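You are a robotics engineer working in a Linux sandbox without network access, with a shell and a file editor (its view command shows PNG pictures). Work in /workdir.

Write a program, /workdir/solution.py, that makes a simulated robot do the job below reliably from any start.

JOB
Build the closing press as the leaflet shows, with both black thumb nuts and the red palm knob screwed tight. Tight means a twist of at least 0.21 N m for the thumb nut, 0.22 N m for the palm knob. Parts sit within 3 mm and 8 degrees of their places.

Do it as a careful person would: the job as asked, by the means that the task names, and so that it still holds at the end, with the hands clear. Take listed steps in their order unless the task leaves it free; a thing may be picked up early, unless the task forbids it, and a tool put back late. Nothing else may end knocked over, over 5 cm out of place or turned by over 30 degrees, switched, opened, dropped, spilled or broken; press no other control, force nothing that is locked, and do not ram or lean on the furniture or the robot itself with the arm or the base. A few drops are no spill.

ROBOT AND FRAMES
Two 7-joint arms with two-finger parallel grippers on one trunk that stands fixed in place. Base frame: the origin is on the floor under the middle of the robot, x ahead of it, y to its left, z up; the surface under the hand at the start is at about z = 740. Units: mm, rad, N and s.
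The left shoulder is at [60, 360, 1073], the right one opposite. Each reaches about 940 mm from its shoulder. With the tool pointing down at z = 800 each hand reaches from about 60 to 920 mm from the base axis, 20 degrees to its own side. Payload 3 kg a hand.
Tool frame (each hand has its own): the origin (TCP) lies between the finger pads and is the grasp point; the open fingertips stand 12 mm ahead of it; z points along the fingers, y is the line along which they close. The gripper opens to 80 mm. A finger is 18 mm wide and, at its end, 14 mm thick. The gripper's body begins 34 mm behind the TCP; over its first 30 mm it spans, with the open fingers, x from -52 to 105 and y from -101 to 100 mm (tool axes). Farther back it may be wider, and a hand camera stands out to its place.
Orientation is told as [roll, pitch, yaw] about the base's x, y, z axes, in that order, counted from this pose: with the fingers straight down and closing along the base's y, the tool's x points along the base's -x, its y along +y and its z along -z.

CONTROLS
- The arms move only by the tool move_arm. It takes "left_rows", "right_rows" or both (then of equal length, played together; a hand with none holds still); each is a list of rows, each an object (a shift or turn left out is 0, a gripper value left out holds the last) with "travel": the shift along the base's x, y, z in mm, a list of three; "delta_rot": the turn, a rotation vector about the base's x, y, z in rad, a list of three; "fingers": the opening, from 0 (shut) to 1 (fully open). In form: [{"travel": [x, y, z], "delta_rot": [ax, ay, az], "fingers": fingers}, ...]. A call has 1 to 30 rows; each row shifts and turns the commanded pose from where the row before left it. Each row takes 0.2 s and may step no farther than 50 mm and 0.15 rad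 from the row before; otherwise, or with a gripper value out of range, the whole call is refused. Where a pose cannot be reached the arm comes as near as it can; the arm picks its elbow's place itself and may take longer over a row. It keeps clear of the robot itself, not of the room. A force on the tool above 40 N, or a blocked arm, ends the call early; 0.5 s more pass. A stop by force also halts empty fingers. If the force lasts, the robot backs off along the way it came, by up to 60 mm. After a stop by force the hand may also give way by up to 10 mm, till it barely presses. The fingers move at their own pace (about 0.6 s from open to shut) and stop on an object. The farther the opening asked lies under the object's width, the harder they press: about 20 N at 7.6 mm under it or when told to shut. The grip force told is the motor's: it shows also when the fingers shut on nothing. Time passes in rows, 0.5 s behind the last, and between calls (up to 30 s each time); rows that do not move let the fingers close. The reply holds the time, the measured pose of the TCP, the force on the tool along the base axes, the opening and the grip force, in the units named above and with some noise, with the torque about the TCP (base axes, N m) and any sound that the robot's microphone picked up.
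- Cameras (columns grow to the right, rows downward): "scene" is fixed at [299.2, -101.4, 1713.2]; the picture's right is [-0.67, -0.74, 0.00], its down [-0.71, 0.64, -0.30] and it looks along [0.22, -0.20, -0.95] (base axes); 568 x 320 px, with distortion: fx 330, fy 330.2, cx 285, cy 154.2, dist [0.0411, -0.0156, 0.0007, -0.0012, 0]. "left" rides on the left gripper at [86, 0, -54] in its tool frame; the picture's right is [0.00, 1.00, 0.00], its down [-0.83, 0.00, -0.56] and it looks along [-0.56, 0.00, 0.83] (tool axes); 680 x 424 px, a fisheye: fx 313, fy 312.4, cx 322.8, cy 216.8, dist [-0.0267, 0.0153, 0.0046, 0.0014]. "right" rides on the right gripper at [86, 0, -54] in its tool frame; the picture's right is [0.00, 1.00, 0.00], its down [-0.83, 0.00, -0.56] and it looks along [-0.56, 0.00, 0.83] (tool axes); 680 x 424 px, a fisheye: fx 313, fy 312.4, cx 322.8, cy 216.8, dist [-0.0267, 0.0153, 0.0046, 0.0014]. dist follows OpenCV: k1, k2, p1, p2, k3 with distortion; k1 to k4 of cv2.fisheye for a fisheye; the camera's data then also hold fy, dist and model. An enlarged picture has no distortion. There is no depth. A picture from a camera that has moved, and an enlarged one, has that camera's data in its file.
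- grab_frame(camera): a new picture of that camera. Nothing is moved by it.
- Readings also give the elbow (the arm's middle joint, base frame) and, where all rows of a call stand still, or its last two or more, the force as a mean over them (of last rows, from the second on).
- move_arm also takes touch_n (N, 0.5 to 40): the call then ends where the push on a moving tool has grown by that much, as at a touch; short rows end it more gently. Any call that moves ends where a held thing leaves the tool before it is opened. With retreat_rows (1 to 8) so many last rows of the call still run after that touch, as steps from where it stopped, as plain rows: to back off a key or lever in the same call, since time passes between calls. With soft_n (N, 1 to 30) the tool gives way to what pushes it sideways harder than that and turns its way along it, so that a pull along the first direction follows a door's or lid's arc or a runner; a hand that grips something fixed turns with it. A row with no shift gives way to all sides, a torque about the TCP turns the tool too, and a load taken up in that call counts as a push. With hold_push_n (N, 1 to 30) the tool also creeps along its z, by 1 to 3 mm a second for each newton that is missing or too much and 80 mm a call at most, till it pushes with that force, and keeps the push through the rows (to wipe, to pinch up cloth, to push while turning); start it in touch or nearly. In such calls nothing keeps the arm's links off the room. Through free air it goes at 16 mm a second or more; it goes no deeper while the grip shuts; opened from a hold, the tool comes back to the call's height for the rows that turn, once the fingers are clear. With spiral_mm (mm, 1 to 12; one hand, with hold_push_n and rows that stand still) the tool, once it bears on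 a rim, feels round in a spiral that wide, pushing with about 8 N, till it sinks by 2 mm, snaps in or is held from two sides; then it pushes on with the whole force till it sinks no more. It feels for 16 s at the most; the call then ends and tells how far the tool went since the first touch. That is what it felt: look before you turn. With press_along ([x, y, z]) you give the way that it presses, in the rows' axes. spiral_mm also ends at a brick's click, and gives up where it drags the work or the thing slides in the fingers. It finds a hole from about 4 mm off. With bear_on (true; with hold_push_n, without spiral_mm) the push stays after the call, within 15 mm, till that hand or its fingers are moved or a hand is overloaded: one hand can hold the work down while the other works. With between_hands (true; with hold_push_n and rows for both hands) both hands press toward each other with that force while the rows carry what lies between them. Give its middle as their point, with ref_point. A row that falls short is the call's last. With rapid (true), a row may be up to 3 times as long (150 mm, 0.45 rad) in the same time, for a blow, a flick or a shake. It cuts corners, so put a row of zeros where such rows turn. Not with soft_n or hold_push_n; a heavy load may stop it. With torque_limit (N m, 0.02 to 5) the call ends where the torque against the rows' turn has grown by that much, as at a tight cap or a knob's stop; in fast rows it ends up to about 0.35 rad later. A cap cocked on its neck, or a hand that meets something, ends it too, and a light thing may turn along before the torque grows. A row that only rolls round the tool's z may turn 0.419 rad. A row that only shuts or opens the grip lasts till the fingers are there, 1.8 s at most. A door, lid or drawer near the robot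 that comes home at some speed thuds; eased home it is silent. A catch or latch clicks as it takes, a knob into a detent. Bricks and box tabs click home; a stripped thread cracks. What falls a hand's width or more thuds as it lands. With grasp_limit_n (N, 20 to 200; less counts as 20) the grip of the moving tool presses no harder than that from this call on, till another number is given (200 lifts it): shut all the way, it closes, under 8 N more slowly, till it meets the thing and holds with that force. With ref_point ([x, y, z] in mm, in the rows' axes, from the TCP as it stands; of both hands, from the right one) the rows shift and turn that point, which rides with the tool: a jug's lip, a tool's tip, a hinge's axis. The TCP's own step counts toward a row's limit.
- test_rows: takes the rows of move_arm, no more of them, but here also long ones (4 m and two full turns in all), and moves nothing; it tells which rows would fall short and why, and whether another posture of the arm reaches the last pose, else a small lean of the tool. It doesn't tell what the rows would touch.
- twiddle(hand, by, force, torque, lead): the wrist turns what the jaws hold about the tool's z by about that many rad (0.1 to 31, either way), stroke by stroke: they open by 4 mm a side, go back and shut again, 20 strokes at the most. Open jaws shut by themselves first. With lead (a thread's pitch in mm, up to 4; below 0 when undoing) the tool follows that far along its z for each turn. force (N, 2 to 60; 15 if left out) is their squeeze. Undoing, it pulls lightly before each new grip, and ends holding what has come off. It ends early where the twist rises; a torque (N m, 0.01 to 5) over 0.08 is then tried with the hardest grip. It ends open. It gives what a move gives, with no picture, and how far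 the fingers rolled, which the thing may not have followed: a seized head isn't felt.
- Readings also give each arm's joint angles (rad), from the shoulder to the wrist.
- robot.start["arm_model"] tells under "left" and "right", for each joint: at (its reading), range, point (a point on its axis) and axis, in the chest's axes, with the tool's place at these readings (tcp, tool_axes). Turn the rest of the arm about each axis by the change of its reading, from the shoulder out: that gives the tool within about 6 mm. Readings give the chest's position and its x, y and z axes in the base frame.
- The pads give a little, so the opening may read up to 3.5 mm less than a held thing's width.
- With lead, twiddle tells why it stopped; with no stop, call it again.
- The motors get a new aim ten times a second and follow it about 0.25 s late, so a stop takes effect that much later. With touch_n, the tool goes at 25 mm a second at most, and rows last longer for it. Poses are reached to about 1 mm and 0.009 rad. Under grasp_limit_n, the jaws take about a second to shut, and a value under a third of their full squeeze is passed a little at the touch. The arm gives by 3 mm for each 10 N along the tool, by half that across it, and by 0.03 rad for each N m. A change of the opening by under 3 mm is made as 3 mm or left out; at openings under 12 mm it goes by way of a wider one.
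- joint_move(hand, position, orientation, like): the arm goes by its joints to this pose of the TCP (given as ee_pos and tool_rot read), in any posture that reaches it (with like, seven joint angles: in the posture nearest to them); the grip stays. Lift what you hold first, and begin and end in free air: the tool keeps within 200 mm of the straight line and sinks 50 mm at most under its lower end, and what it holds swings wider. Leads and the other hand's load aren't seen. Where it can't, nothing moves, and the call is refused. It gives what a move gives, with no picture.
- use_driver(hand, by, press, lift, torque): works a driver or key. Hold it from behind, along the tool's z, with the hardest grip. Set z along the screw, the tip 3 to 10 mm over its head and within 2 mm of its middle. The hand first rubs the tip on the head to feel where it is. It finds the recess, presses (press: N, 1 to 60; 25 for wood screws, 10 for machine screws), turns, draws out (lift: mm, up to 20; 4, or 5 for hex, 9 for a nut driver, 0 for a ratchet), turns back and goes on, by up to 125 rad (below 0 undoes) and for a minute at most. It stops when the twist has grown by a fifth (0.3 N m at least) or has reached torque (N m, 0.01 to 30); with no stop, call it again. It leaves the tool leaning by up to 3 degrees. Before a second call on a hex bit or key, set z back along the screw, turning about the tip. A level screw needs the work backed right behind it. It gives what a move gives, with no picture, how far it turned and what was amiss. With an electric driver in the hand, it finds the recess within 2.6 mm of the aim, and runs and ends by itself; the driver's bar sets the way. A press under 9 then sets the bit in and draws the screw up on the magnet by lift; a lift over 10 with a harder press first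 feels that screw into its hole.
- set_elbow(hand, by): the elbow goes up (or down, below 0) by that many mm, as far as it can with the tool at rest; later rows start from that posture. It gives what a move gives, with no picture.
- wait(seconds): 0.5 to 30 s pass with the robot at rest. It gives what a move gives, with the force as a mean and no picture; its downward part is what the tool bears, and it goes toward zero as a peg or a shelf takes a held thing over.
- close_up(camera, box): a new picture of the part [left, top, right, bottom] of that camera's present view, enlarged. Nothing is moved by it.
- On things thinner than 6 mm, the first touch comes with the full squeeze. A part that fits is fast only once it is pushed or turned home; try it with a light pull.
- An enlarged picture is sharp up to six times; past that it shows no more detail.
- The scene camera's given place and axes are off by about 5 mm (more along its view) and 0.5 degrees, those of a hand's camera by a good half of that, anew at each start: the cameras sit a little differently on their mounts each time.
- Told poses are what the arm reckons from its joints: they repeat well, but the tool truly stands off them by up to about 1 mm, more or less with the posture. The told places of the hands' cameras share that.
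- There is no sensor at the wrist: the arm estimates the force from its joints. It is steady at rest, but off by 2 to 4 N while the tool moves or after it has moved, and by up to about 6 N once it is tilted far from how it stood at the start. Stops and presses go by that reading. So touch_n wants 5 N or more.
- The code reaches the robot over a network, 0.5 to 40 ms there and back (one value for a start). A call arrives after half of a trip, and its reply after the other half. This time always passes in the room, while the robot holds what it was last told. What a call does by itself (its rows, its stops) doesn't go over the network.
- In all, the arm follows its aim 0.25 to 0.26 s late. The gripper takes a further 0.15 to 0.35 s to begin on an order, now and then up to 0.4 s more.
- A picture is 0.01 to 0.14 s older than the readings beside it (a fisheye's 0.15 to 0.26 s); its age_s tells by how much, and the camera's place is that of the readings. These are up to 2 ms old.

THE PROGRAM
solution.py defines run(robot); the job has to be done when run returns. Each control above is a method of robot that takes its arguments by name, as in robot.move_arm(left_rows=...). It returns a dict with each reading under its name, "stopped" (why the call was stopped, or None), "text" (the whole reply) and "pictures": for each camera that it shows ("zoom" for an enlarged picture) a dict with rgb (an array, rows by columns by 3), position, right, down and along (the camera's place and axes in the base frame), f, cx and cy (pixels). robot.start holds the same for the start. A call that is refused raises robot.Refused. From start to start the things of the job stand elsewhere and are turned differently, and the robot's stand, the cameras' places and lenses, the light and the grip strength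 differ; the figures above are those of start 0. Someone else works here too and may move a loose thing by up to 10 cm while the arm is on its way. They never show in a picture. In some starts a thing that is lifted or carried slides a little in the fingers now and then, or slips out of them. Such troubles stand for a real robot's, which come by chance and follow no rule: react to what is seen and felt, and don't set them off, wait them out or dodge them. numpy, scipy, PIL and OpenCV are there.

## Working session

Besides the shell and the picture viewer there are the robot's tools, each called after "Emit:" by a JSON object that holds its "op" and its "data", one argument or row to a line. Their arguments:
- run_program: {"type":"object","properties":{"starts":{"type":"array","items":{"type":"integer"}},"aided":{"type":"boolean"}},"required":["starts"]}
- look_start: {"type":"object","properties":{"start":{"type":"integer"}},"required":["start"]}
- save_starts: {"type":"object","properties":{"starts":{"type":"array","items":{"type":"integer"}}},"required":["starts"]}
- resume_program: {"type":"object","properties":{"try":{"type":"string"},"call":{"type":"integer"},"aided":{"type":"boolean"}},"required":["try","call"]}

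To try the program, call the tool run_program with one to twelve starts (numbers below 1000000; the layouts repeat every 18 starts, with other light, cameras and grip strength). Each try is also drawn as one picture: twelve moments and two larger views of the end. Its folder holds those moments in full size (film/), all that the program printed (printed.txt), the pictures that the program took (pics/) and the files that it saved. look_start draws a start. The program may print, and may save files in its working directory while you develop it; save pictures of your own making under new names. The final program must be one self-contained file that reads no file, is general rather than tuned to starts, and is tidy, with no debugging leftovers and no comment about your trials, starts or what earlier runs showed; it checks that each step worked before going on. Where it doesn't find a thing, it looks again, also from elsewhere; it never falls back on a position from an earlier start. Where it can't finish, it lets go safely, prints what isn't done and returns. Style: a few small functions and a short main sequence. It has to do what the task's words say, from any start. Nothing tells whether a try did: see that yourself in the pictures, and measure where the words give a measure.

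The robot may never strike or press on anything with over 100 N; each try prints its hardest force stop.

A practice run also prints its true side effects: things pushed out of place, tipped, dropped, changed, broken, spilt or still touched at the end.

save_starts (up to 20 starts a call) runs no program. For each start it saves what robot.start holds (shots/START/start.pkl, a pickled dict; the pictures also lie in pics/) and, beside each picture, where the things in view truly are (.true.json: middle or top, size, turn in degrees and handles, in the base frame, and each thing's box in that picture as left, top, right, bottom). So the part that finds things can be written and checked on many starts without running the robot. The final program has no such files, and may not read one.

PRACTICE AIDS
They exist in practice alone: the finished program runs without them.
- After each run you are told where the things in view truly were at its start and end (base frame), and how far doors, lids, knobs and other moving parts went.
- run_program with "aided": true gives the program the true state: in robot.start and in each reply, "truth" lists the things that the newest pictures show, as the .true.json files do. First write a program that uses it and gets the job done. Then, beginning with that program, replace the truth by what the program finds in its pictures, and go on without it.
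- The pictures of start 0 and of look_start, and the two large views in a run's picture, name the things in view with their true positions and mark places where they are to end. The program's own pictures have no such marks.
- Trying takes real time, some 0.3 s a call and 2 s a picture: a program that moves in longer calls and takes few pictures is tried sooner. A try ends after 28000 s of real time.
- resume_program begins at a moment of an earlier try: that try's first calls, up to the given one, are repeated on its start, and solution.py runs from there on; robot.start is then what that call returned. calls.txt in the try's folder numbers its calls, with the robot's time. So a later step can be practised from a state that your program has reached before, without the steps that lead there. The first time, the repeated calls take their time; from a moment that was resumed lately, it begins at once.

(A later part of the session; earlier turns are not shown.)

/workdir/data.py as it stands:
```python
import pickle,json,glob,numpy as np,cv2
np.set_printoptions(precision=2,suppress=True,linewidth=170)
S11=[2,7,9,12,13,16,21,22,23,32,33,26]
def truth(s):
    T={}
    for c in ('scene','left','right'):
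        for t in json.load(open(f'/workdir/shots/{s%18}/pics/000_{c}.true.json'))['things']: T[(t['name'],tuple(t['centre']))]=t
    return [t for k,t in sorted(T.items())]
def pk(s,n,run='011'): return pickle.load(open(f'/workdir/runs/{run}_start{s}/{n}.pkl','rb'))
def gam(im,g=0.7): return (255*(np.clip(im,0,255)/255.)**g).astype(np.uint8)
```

View /workdir/pics/t.png

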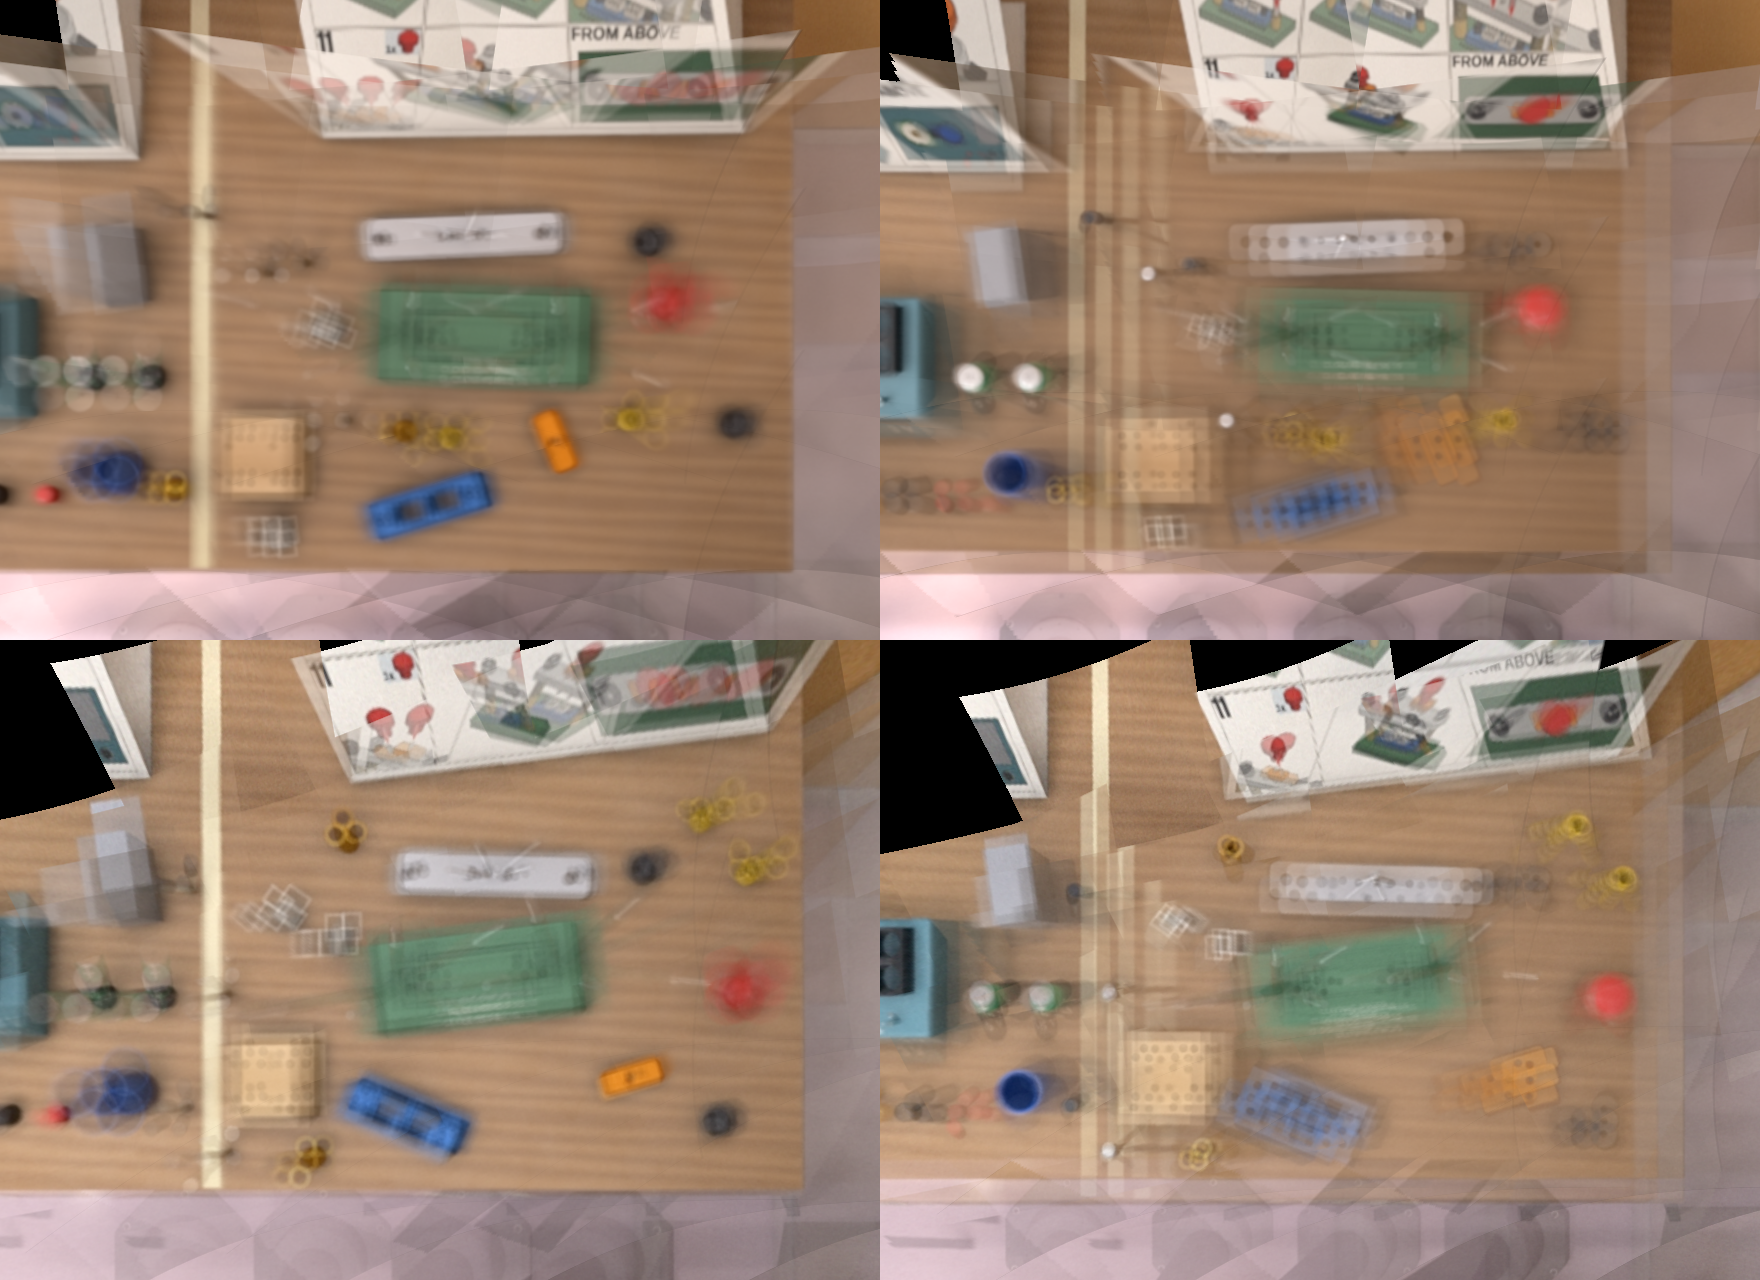

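```bash
cd /workdir; cat > v1.py <<'EOF'
from data import *
import sys,time
from scipy import ndimage
from scipy.spatial.transform import Rotation
from scipy.optimize import least_squares
TABLE=740.
def ring(r,x=0.,z=0.):
    a=np.linspace(0,2*np.pi,max(24,int(6.3*r)),endpoint=False)
    return np.c_[x+r*np.cos(a),r*np.sin(a),z+0*a,np.cos(a),np.sin(a)]
def oblong(l,w,x=0.,z=0.,corner=1.):
    a,b=np.arange(-l/2+corner,l/2-corner+.01),np.arange(-w/2+corner,w/2-corner+.01)
    return np.vstack([np.c_[x+a,s*w/2+0*a,z+0*a,0*a,s+0*a] for s in(-1,1)]+[np.c_[x+s*l/2+0*b,b,z+0*b,s+0*b,0*b] for s in(-1,1)])
SH={ # height, outline, count, yaw step
'base':(20,np.vstack([oblong(210,90),ring(4.9,-45),ring(4.9,45)]),1),
'block':(16,np.vstack([oblong(116,36),ring(5,-45),ring(5,45),oblong(27.8,20.8,-18),oblong(27.8,20.8,18)]),1),
'plate':(12,np.vstack([oblong(196,40,corner=7),ring(7,-80),ring(7,80),ring(4.9,-18),ring(4.9,18)]),1),
'bar':(10,np.vstack([oblong(62,24,corner=5),ring(4.9)]),1),
'nest':(27,np.vstack([oblong(26,19),oblong(20,13)]),2),
'pin':(38,ring(7),2),'punch':(44,ring(7),2),
'collar':(28,np.vstack([ring(10.8),ring(7)]),2),'spring':(34,np.vstack([ring(10.8),ring(7.3)]),2),
'nut':(16,np.vstack([ring(14.5),ring(4.3)]),2),'knob':(26,ring(22),1)}
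ROUND=('pin','punch','collar','spring','nut','knob')
class View:
    def __init__(s,p,mount=np.zeros(6)):
        s.p=p; s.C0=np.array([p['right'],p['down'],p['along']]).T; s.setm(mount)
        rgb=p['rgb'].astype(np.float32)
        h,w=rgb.shape[:2]; yy,xx=np.mgrid[:h,:w]
        if 'dist' in p: m=(np.hypot(xx-p['cx'],yy-p['cy'])<335)&(yy<385)&~((yy>292)&(abs(xx-p['cx'])>95))
        else: m=np.ones((h,w),bool)
        l=np.log(cv2.GaussianBlur(rgb,(0,0),0.7)+0.15*np.median(rgb)+2)
        s.img=np.dstack([l.mean(2),1.5*(l[...,0]-l[...,1]),1.5*(l[...,1]-l[...,2]),m]).astype(np.float32)
    def setm(s,m): s.pos=s.p['position']+s.C0@m[:3]; s.C=s.C0@Rotation.from_rotvec(m[3:]).as_matrix()
    def project(s,P):
        v=(P-s.pos)@s.C; p=s.p
        if 'dist' not in p: return np.array([p['cx'],p['cy']])+p['f']*v[...,:2]/np.maximum(v[...,2:],1)
        r=np.hypot(v[...,0],v[...,1])+1e-9; th=np.arctan2(r,v[...,2]); k=p['dist']; t2=th*th
        d=th*(1+t2*(k[0]+t2*(k[1]+t2*(k[2]+t2*k[3]))))/r
        return np.stack([p['cx']+p['f']*d*v[...,0],p['cy']+p['fy']*d*v[...,1]],-1)
    def plan(s,o,n,res,z):
        k=8; X,Y=np.meshgrid(*[o[i]+res*((np.arange(-1,n[i]//k+2)+.5)*k-.5) for i in (0,1)],indexing='ij')
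        u=cv2.resize(s.project(np.stack([X,Y,0*X+z],-1)).astype(np.float32),None,fx=k,fy=k)[k:k+n[0],k:k+n[1]]
        im=cv2.remap(s.img,u,None,cv2.INTER_LINEAR)
        w=cv2.erode((im[...,3]>.99).astype(np.float32),np.ones((3,3)))
        ray=np.array([o[0]+res*n[0]/2,o[1]+res*n[1]/2,z])
        d2=((o[0]+res*np.arange(n[0])-s.pos[0])**2)[:,None]+((o[1]+res*np.arange(n[1])-s.pos[1])**2)[None]
        w*=(1/(1+d2/(s.pos[2]-z)**2)).astype(np.float32)
        return im[...,:3],w
def focus(V,o,n,res,z,eps=0.04):
    E=0;W=0;M=0
    for v in V:
        im,w=v.plan(o,n,res,z)
        gx,gy=cv2.Sobel(im,-1,0,1,scale=1/8),cv2.Sobel(im,-1,1,0,scale=1/8)
        g=(gx+1j*gy).astype(np.complex64)
        E=E+w*(g*g).sum(2)/((gx*gx+gy*gy).sum(2)+eps**2); W=W+w; M=M+w[...,None]*im
    return E/(W+0.3),M/(W[...,None]+1e-6),W
def turn(O,a):
    c,s=np.cos(a),np.sin(a); R=np.array([[c,s],[-s,c]]); return np.c_[O[:,:2]@R,O[:,2],O[:,3:]@R]
def match(E,O,res,yaws):
    best=np.full(E.shape,-1,np.float32); arg=np.zeros(E.shape,np.float32)
    h=int(np.hypot(O[:,0],O[:,1]).max()/res)+2; Er,Ei=np.ascontiguousarray(E.real),np.ascontiguousarray(E.imag)
    for a in yaws:
        Q=turn(O,a); T=np.zeros((2*h+1,2*h+1),np.complex64); ij=np.round(Q[:,:2]/res).astype(int)+h
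        np.add.at(T,(ij[:,0],ij[:,1]),(Q[:,3]+1j*Q[:,4])**2/len(Q))
        sc=cv2.filter2D(Er,-1,T.real.copy(),borderType=0)+cv2.filter2D(Ei,-1,T.imag.copy(),borderType=0)
        arg[sc>best]=a; best=np.maximum(best,sc)
    return best,arg
def candidates(V,o,size,kind,K=6):
    z,O,cnt=SH[kind]; res=2 if kind in('base','block','plate') else 1
    n=(int(size[0]/res),int(size[1]/res)); E,M,W=focus(V,o,n,res,TABLE+z,0.03*res**.5)
    rad=np.hypot(O[:,0],O[:,1]).max()
    yaws=[0] if kind in ROUND else np.arange(0,np.pi,1.8*res/rad)
    sc,arg=match(E,O,res,yaws)
    wood=np.median(M[W>0.5],0); out=[]
    for k in range(K):
        i,j=np.unravel_index(sc.argmax(),sc.shape); s=sc[i,j]; r=int(12/res)
        sc[max(i-r,0):i+r+1,max(j-r,0):j+r+1]=-1
        Q=turn(O,arg[i,j]); Q=Q[np.hypot(Q[:,0],Q[:,1])>0.6*rad] if kind in ROUND and len(O)>50 and kind in('nut',) else Q
        Q=Q[:len(SH[kind][1])] ; n0={'nest':len(oblong(26,19)),'collar':len(ring(10.8)),'spring':len(ring(10.8))}.get(kind,len(Q))
        Q=Q[:n0]; ins={'nest':1.5,'collar':1.9,'spring':1.7}.get(kind,3.5)
        pt=np.round((Q[:,:2]-ins*Q[:,3:])/res+[i,j]).astype(int); pt=np.clip(pt,0,np.array(n)-1)
        out.append((s,o[0]+res*i,o[1]+res*j,np.degrees(arg[i,j]),np.median(M[pt[:,0],pt[:,1]],0)-wood,W[i,j]))
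    return out
if __name__=='__main__':
  res={}
  for s in S11:
    T=truth(s); B=[t for t in T if t['name']=='press base'][0]['centre']
    V=[View(pk(s,'s%02d'%i)) for i in range(12)]; t0=time.time()
    for kind in SH:
        C=candidates(V,(B[0]-300,B[1]-400),(600,840),kind)
        for c in C:
            d=[(np.hypot(c[1]-t['centre'][0],c[2]-t['centre'][1]),t['name'].split()[-1]) for t in T]; d=min(d)
            res.setdefault(kind,[]).append((s,d[1] if d[0]<10 else '-',d[0],*c))
    print(s,time.time()-t0,flush=True)
  pickle.dump(res,open('cand.pkl','wb'))
EOF
python3 v1.py; cat > v1r.py <<'EOF'
from data import *
res=pickle.load(open('cand.pkl','rb'))
for k,L in res.items():
    good=[r for r in L if r[1]==k] if k!='knob' else [r for r in L if r[7][1]>0.5]
    bad=sorted([r for r in L if not any(r is g for g in good)],key=lambda r:-r[3])
    col=np.array([r[7] for r in good])
    print(k,len(good),'score',np.percentile([r[3] for r in good],[0,10,50,100]),'err',max(r[2] for r in good).round(1),'col',col.min(0),np.median(col,0),col.max(0))
    print('    bad',' | '.join(f"{r[0]} {r[1]} {r[3]:.2f} {r[7].round(1)}" for r in bad[:4]))
EOF
python3 v1r.py
```

```text
2 10.597656726837158
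7 9.763214588165283
9 9.56879997253418
12 9.493145942687988
13 9.725525140762329
16 10.196266174316406
21 8.460216999053955
22 8.443526029586792
23 8.45126986503601
32 9.209121227264404
33 9.707643747329712
26 10.579079389572144
base 12 score [0.52 0.65 0.79 0.85] err 5.7 col [-0.26 -0.74 -0.  ] [-0.1  -0.71  0.  ] [-0.04 -0.65  0.01]
    bad 22 - 0.55 [-0.1 -0.7  0. ] | 16 - 0.55 [-0.1 -0.7  0. ] | 21 - 0.54 [-0.1 -0.7  0. ] | 23 - 0.54 [-0.1 -0.7 -0. ]
block 12 score [0.57 0.64 0.81 0.86] err 6.3 col [-0.38 -0.95 -1.09] [-0.07 -0.93 -1.03] [ 0.06 -0.83 -0.97]
    bad 32 - 0.44 [-0.  -0.9 -1. ] | 21 - 0.43 [-0.1 -0.9 -1. ] | 12 - 0.43 [-0.  -1.  -1.1] | 21 - 0.43 [-0.1 -0.9 -1. ]
plate 13 score [0.53 0.57 0.81 0.86] err 9.0 col [ 0.23 -0.33 -0.39] [ 0.45 -0.27 -0.34] [ 0.61 -0.22 -0.29]
    bad 22 - 0.56 [ 0.5 -0.3 -0.4] | 21 - 0.55 [ 0.5 -0.3 -0.3] | 21 - 0.55 [ 0.5 -0.3 -0.3] | 23 - 0.54 [ 0.4 -0.3 -0.3]
bar 12 score [0.63 0.71 0.84 0.87] err 5.4 col [-0.35  0.44  1.21] [-0.15  0.53  1.34] [0.03 0.57 1.41]
    bad 16 block 0.60 [-0.7 -0.6 -0.9] | 16 - 0.57 [-0.1 -1.  -1.1] | 16 - 0.57 [-0.1 -1.  -1.1] | 2 block 0.55 [-0.7 -0.5 -0.8]
nest 24 score [0.43 0.5  0.69 0.77] err 6.3 col [ 0.3  -0.27 -0.28] [ 0.54 -0.23 -0.26] [ 0.65 -0.17 -0.2 ]
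    bad 7 - 0.62 [-0.6 -0.6 -0.7] | 7 - 0.60 [-0.6 -0.6 -0.7] | 33 - 0.51 [-0.6 -0.6 -0.7] | 33 - 0.50 [-0.5 -0.6 -0.8]
pin 22 score [0.47 0.49 0.65 0.72] err 6.1 col [-0.74 -0.26 -0.35] [-0.34 -0.23 -0.33] [-0.19 -0.15 -0.24]
    bad 7 collar 0.83 [-1.1  0.4  0.4] | 16 punch 0.80 [ 0.5 -0.2 -0.3] | 9 spring 0.76 [-0.8  0.1  1. ] | 9 spring 0.74 [-0.8  0.1  0.8]
punch 21 score [0.44 0.46 0.67 0.82] err 6.3 col [ 0.23 -0.25 -0.32] [ 0.45 -0.22 -0.28] [ 0.79 -0.16 -0.2 ]
    bad 7 spring 0.78 [-0.8  0.1  0.9] | 7 spring 0.72 [-0.7  0.1  1. ] | 33 pin 0.71 [-0.3 -0.3 -0.4] | 33 pin 0.67 [-0.2 -0.2 -0.3]
collar 24 score [0.43 0.59 0.75 0.84] err 5.4 col [-0.31 -0.03  0.55] [0.07 0.07 0.73] [0.42 0.16 0.84]
    bad 2 spring 0.72 [-0.   0.   1.3] | 2 spring 0.69 [-0.   0.   1.3] | 16 spring 0.67 [0. 0. 1.] | 26 spring 0.62 [-0.2  0.1  1.2]
spring 24 score [0.4  0.51 0.67 0.75] err 6.3 col [-0.23  0.03  0.86] [-0.    0.05  0.99] [0.26 0.08 1.21]
    bad 33 collar 0.81 [0.4 0.  0.7] | 33 collar 0.80 [0.3 0.  0.7] | 9 collar 0.71 [0.1 0.1 0.6] | 7 collar 0.70 [-0.   0.1  0.7]
nut 24 score [0.48 0.52 0.73 0.84] err 5.4 col [-0.81 -0.28 -0.39] [-0.53 -0.25 -0.34] [-0.35 -0.14 -0.27]
    bad 22 - 0.51 [-0.7 -0.6 -0.8] | 21 - 0.51 [-0.7 -0.4 -0.7] | 22 - 0.51 [-0.7 -0.5 -0.7] | 21 - 0.50 [-0.7 -0.4 -0.6]
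knob 12 score [0.58 0.63 0.78 0.84] err 120.3 col [-0.46  1.21 -0.19] [-0.36  1.31 -0.16] [-0.19  1.58 -0.12]
    bad 16 - 0.82 [-0.5 -0.8 -1.2] | 2 - 0.77 [-0.6 -0.8 -1.4] | 21 - 0.75 [-0.5 -0.8 -1.1] | 32 - 0.74 [-0.4 -0.8 -1.2]
```

```bash
cd /workdir
cat > v2.py <<'EOF'
from v1 import *
def placed(O,pose):
    Q=turn(O,pose[3]); Q[:,:3]+=pose[:3]; return Q
def edges(v,Q,reach):
    P=Q[:,:3]; u=v.project(P); t=v.project(P+0.1*np.c_[-Q[:,4],Q[:,3],0*Q[:,3]])-u
    n=np.c_[t[:,1],-t[:,0]]/np.linalg.norm(t,axis=1)[:,None]
    sc=v.p['f']/np.linalg.norm(P-v.pos,axis=1).mean()
    h=int(reach*sc)+3; s=np.arange(-h,h+1.); tt=np.c_[-n[:,1],n[:,0]]
    prof=np.mean([cv2.remap(v.img,(u[:,None]+s[:,None]*n[:,None]+k*0.33*sc*tt[:,None]).astype(np.float32),None,cv2.INTER_LINEAR) for k in(-1,0,1)],0)
    g=np.linalg.norm(ndimage.gaussian_filter1d(prof[...,:3],1.0,axis=1,order=1),axis=2)
    peak=np.zeros_like(g); peak[:,1:-1]=(g[:,1:-1]>=g[:,:-2])&(g[:,1:-1]>g[:,2:])
    k=(peak*g/(g+0.05)*np.exp(-0.5*(s/(reach*sc))**2)).argmax(1).clip(1,2*h-1); i=np.arange(len(P))
    a,b,c=g[i,k-1],g[i,k],g[i,k+1]; off=s[k]+np.clip(0.5*(a-c)/np.minimum(a-2*b+c,-1e-9),-1,1)
    w=(b/(b+0.02))*(prof[...,3].min(1)>.99)
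    return u+off[:,None]*n,n/sc,w
def refine(V,O,pose,reaches,mount=None):
    x=np.r_[pose,[] if mount is None else mount]; prior=np.array([30,30,5,1,3,3,3,.005,.005,.005])[:len(x)]; x0=x.copy()
    for reach in reaches:
        Ed=[edges(v,placed(O,x),reach) for v in V]
        def resid(x):
            P=placed(O,x)[:,:3]
            if mount is not None:
                for v in V: v.setm(x[4:])
            return np.concatenate([w*((v.project(P)-q)*n).sum(1) for v,(q,n,w) in zip(V,Ed)]+[0.3*(x-x0)/prior])
        r=least_squares(resid,x,loss='cauchy',f_scale=0.2*reach,x_scale=prior,max_nfev=15); x=r.x; e=resid(x)[:-len(x)]
    w=np.concatenate([w for q,n,w in Ed]); 
    return x,np.mean((abs(e)<0.3*w)&(w>0.3)),np.median(abs(e/(w+1e-9))[w>.3])
if __name__=='__main__':
  M={}
  for s in S11:
    B=[t for t in truth(s) if t['name']=='press base'][0]; t0=time.time()
    V=[View(pk(s,'cal%d'%i)) for i in range(6)]; O=SH['base'][1]
    x,q,m=refine(V,O,np.array([B['centre'][0]+3,B['centre'][1]-3,760,np.radians(B['yaw']+1)]),(8,4,2,1,1),np.zeros(6))
    per=[refine([v],O,x[:4],(1,1))[0]-x[:4] for v in V]
    print(s,x[:2]-B['centre'][:2],x[2].round(2),(np.degrees(x[3])-B['yaw']).round(2),'mount',x[4:7],x[7:]*1000,'q %.2f med %.3f'%(q,m),'per-view sd',np.std(per,0)[:3],'%.1fs'%(time.time()-t0))
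    M[s]=x[4:]
  pickle.dump(M,open('mounts.pkl','wb'))
EOF
python3 v2.py
```

```text
2 [0.24 0.15] 758.74 0.01 mount [ 0.84 -1.22 -2.81] [-2.14 -1.9   3.87] q 0.76 med 0.126 per-view sd [0.08 0.27 0.36] 0.4s
7 [0.49 0.2 ] 758.2 0.75 mount [-0.22 -1.34 11.3 ] [-2.78 -5.54 -1.16] q 0.76 med 0.137 per-view sd [0.17 0.19 0.41] 0.4s
9 [ 0.31 -0.93] 760.91 -0.4 mount [3.66 0.01 1.94] [-3.62 -1.04  1.99] q 0.68 med 0.156 per-view sd [0.2  0.71 0.31] 0.5s
12 [ 0.14 -1.47] 758.77 -0.67 mount [ 0.28 -2.23  3.62] [-5.76 -0.74 12.76] q 0.73 med 0.117 per-view sd [0.1  0.34 0.31] 0.4s
13 [ 0.91 -0.97] 756.65 -1.15 mount [ 2.18 -2.34  3.35] [ 1.79 -3.58 18.25] q 0.62 med 0.192 per-view sd [0.14 0.38 0.67] 0.4s
16 [0.96 0.29] 758.92 -0.72 mount [ 4.17 -1.86 -2.74] [-0.2  -0.95 18.72] q 0.60 med 0.218 per-view sd [0.25 0.59 0.24] 0.4s
21 [-0.5  0.5] 759.14 -0.69 mount [ 3.33 -0.52  0.97] [0.2  3.   5.37] q 0.74 med 0.117 per-view sd [0.07 0.12 0.63] 0.4s
22 [-0.35  0.66] 763.38 -0.53 mount [ 0.33  2.12 -2.76] [ 1.54 -4.09  8.31] q 0.75 med 0.119 per-view sd [0.12 0.45 0.25] 0.4s
23 [ 0.21 -1.05] 758.33 0.2 mount [-3.21 -1.6   0.51] [1.8  3.58 5.01] q 0.66 med 0.188 per-view sd [0.41 0.31 0.48] 0.4s
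32 [ 0.46 -0.21] 758.67 -1.22 mount [ 0.41 -0.08  0.57] [ 5.53  2.99 15.07] q 0.72 med 0.153 per-view sd [0.16 0.27 0.17] 0.4s
33 [-0.46  0.16] 760.8 -0.76 mount [-0.44 -2.67  4.99] [-1.37 -2.41  8.98] q 0.65 med 0.219 per-view sd [0.35 0.24 0.34] 0.4s
26 [ 0.43 -0.27] 759.97 -0.83 mount [-1.52 -3.66 -2.88] [-5.95 -2.64 12.09] q 0.66 med 0.162 per-view sd [0.06 0.25 0.6 ] 0.5s
```

```bash
cd /workdir; cat > v3.py <<'EOF'
from v2 import *
M={}
for s in S11:
    B=[t for t in truth(s) if t['name']=='press base'][0]; t0=time.time()
    V=[View(pk(s,'cal%d'%i)) for i in range(6)]; O=SH['base'][1]
    S=[View(pk(s,'s%02d'%i)) for i in range(12)]
    S=[v for v in S if np.hypot(*(v.pos-B['centre'])[:2])<300]
    x,q,m=refine(V+S,O,np.array([B['centre'][0]+3,B['centre'][1]-3,760,np.radians(B['yaw']+1)]),(8,4,2,1,1),np.zeros(6))
    per=np.array([refine([v],O,x[:4],(1,1))[0]-x[:4] for v in V+S])
    print(s,len(S),x[:2]-B['centre'][:2],x[2].round(2),(np.degrees(x[3])-B['yaw']).round(2),'mount',x[4:7],x[7:]*1000,'q %.2f med %.3f'%(q,m),'per-view sd',np.std(per,0)[:3],np.degrees(per[:,3].std()).round(2))
    if s in (16,13): print((per*[1,1,1,57.3]).T)
    M[s]=x[4:]
pickle.dump(M,open('mounts.pkl','wb'))
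EOF
python3 v3.py
```

```text
2 6 [0.23 0.2 ] 762.27 0.04 mount [-0.01  1.23 -5.97] [-0.39  1.59  4.74] q 0.58 med 0.200 per-view sd [0.83 0.5  1.35] 0.09
7 5 [0.52 0.31] 762.69 0.64 mount [-0.87  1.22  7.55] [-2.55 -2.61  0.83] q 0.53 med 0.240 per-view sd [0.38 0.67 0.5 ] 0.14
9 6 [ 0.29 -1.  ] 762.4 -0.05 mount [2.58 1.52 0.53] [-0.93  3.24 -3.6 ] q 0.56 med 0.203 per-view sd [0.34 0.66 0.61] 0.1
12 8 [ 0.12 -1.45] 760.65 -0.4 mount [-0.36 -0.46  1.88] [-2.89  1.84  8.98] q 0.47 med 0.276 per-view sd [1.27 1.13 1.76] 0.16
13 8 [ 0.91 -0.86] 762.15 0.02 mount [ 0.29  1.69 -1.68] [5.47 3.88 1.16] q 0.49 med 0.267 per-view sd [0.71 0.9  2.02] 0.16
[[-0.61 -0.2   0.01  0.1  -0.31 -0.19 -0.14  0.15 -0.17 -0.   -0.74  0.55 -0.18  2.36]
 [ 1.93 -0.19  0.06 -0.2   0.39  0.67 -0.62  0.22 -1.27 -0.39 -1.39  0.6   1.18  1.19]
 [ 7.15  0.46  0.12  0.02 -0.42  0.12 -0.32 -0.53 -0.13  0.13  0.84  0.1  -0.07 -2.46]
 [-0.02 -0.01  0.14 -0.27 -0.23  0.18 -0.01  0.03  0.02  0.11  0.02 -0.09 -0.13  0.36]]
16 6 [0.73 0.37] 762.38 0.41 mount [ 2.27 -0.36 -6.03] [-1.27  7.39 -0.31] q 0.44 med 0.324 per-view sd [0.69 0.67 1.19] 0.14
[[-0.33 -0.21  0.8   0.12  0.08 -0.23  0.39  0.3  -1.26  0.45 -0.5  -1.7 ]
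 [-0.27 -0.03  0.32  0.18  0.05  0.63 -1.06 -0.08 -1.73  0.07 -0.73 -1.2 ]
 [ 0.5   0.14  0.49  0.34  0.16  0.42  0.02  0.63  3.81 -1.55  0.88  1.6 ]
 [ 0.04  0.1   0.35 -0.   -0.09  0.07  0.14  0.19  0.01 -0.16  0.23  0.25]]
21 6 [-0.55  0.48] 760.64 -0.41 mount [ 2.87  0.07 -0.48] [-0.76  5.05  1.2 ] q 0.56 med 0.175 per-view sd [0.51 0.58 0.69] 0.09
22 6 [-0.37  0.57] 762.3 0.01 mount [-0.91  1.78 -2.18] [2.53 0.82 0.12] q 0.53 med 0.224 per-view sd [0.27 0.54 0.35] 0.13
23 7 [ 0.17 -1.06] 760.84 0.29 mount [-2.77 -0.1  -2.03] [2.19 2.81 2.41] q 0.49 med 0.270 per-view sd [0.41 0.54 0.6 ] 0.12
32 6 [ 0.43 -0.01] 760.43 -0.41 mount [-0.19  0.53 -0.91] [4.36 5.58 1.42] q 0.48 med 0.284 per-view sd [0.52 0.56 0.76] 0.12
33 8 [-1.1   0.16] 758.58 -0.08 mount [-0.15 -4.29  7.17] [-3.81 -1.13 -3.49] q 0.41 med 0.338 per-view sd [1.15 0.81 1.61] 0.09
26 6 [ 0.35 -0.2 ] 761.64 -0.31 mount [-2.87 -2.   -4.3 ] [-3.45  2.4   4.79] q 0.46 med 0.306 per-view sd [0.33 0.6  0.75] 0.13
```

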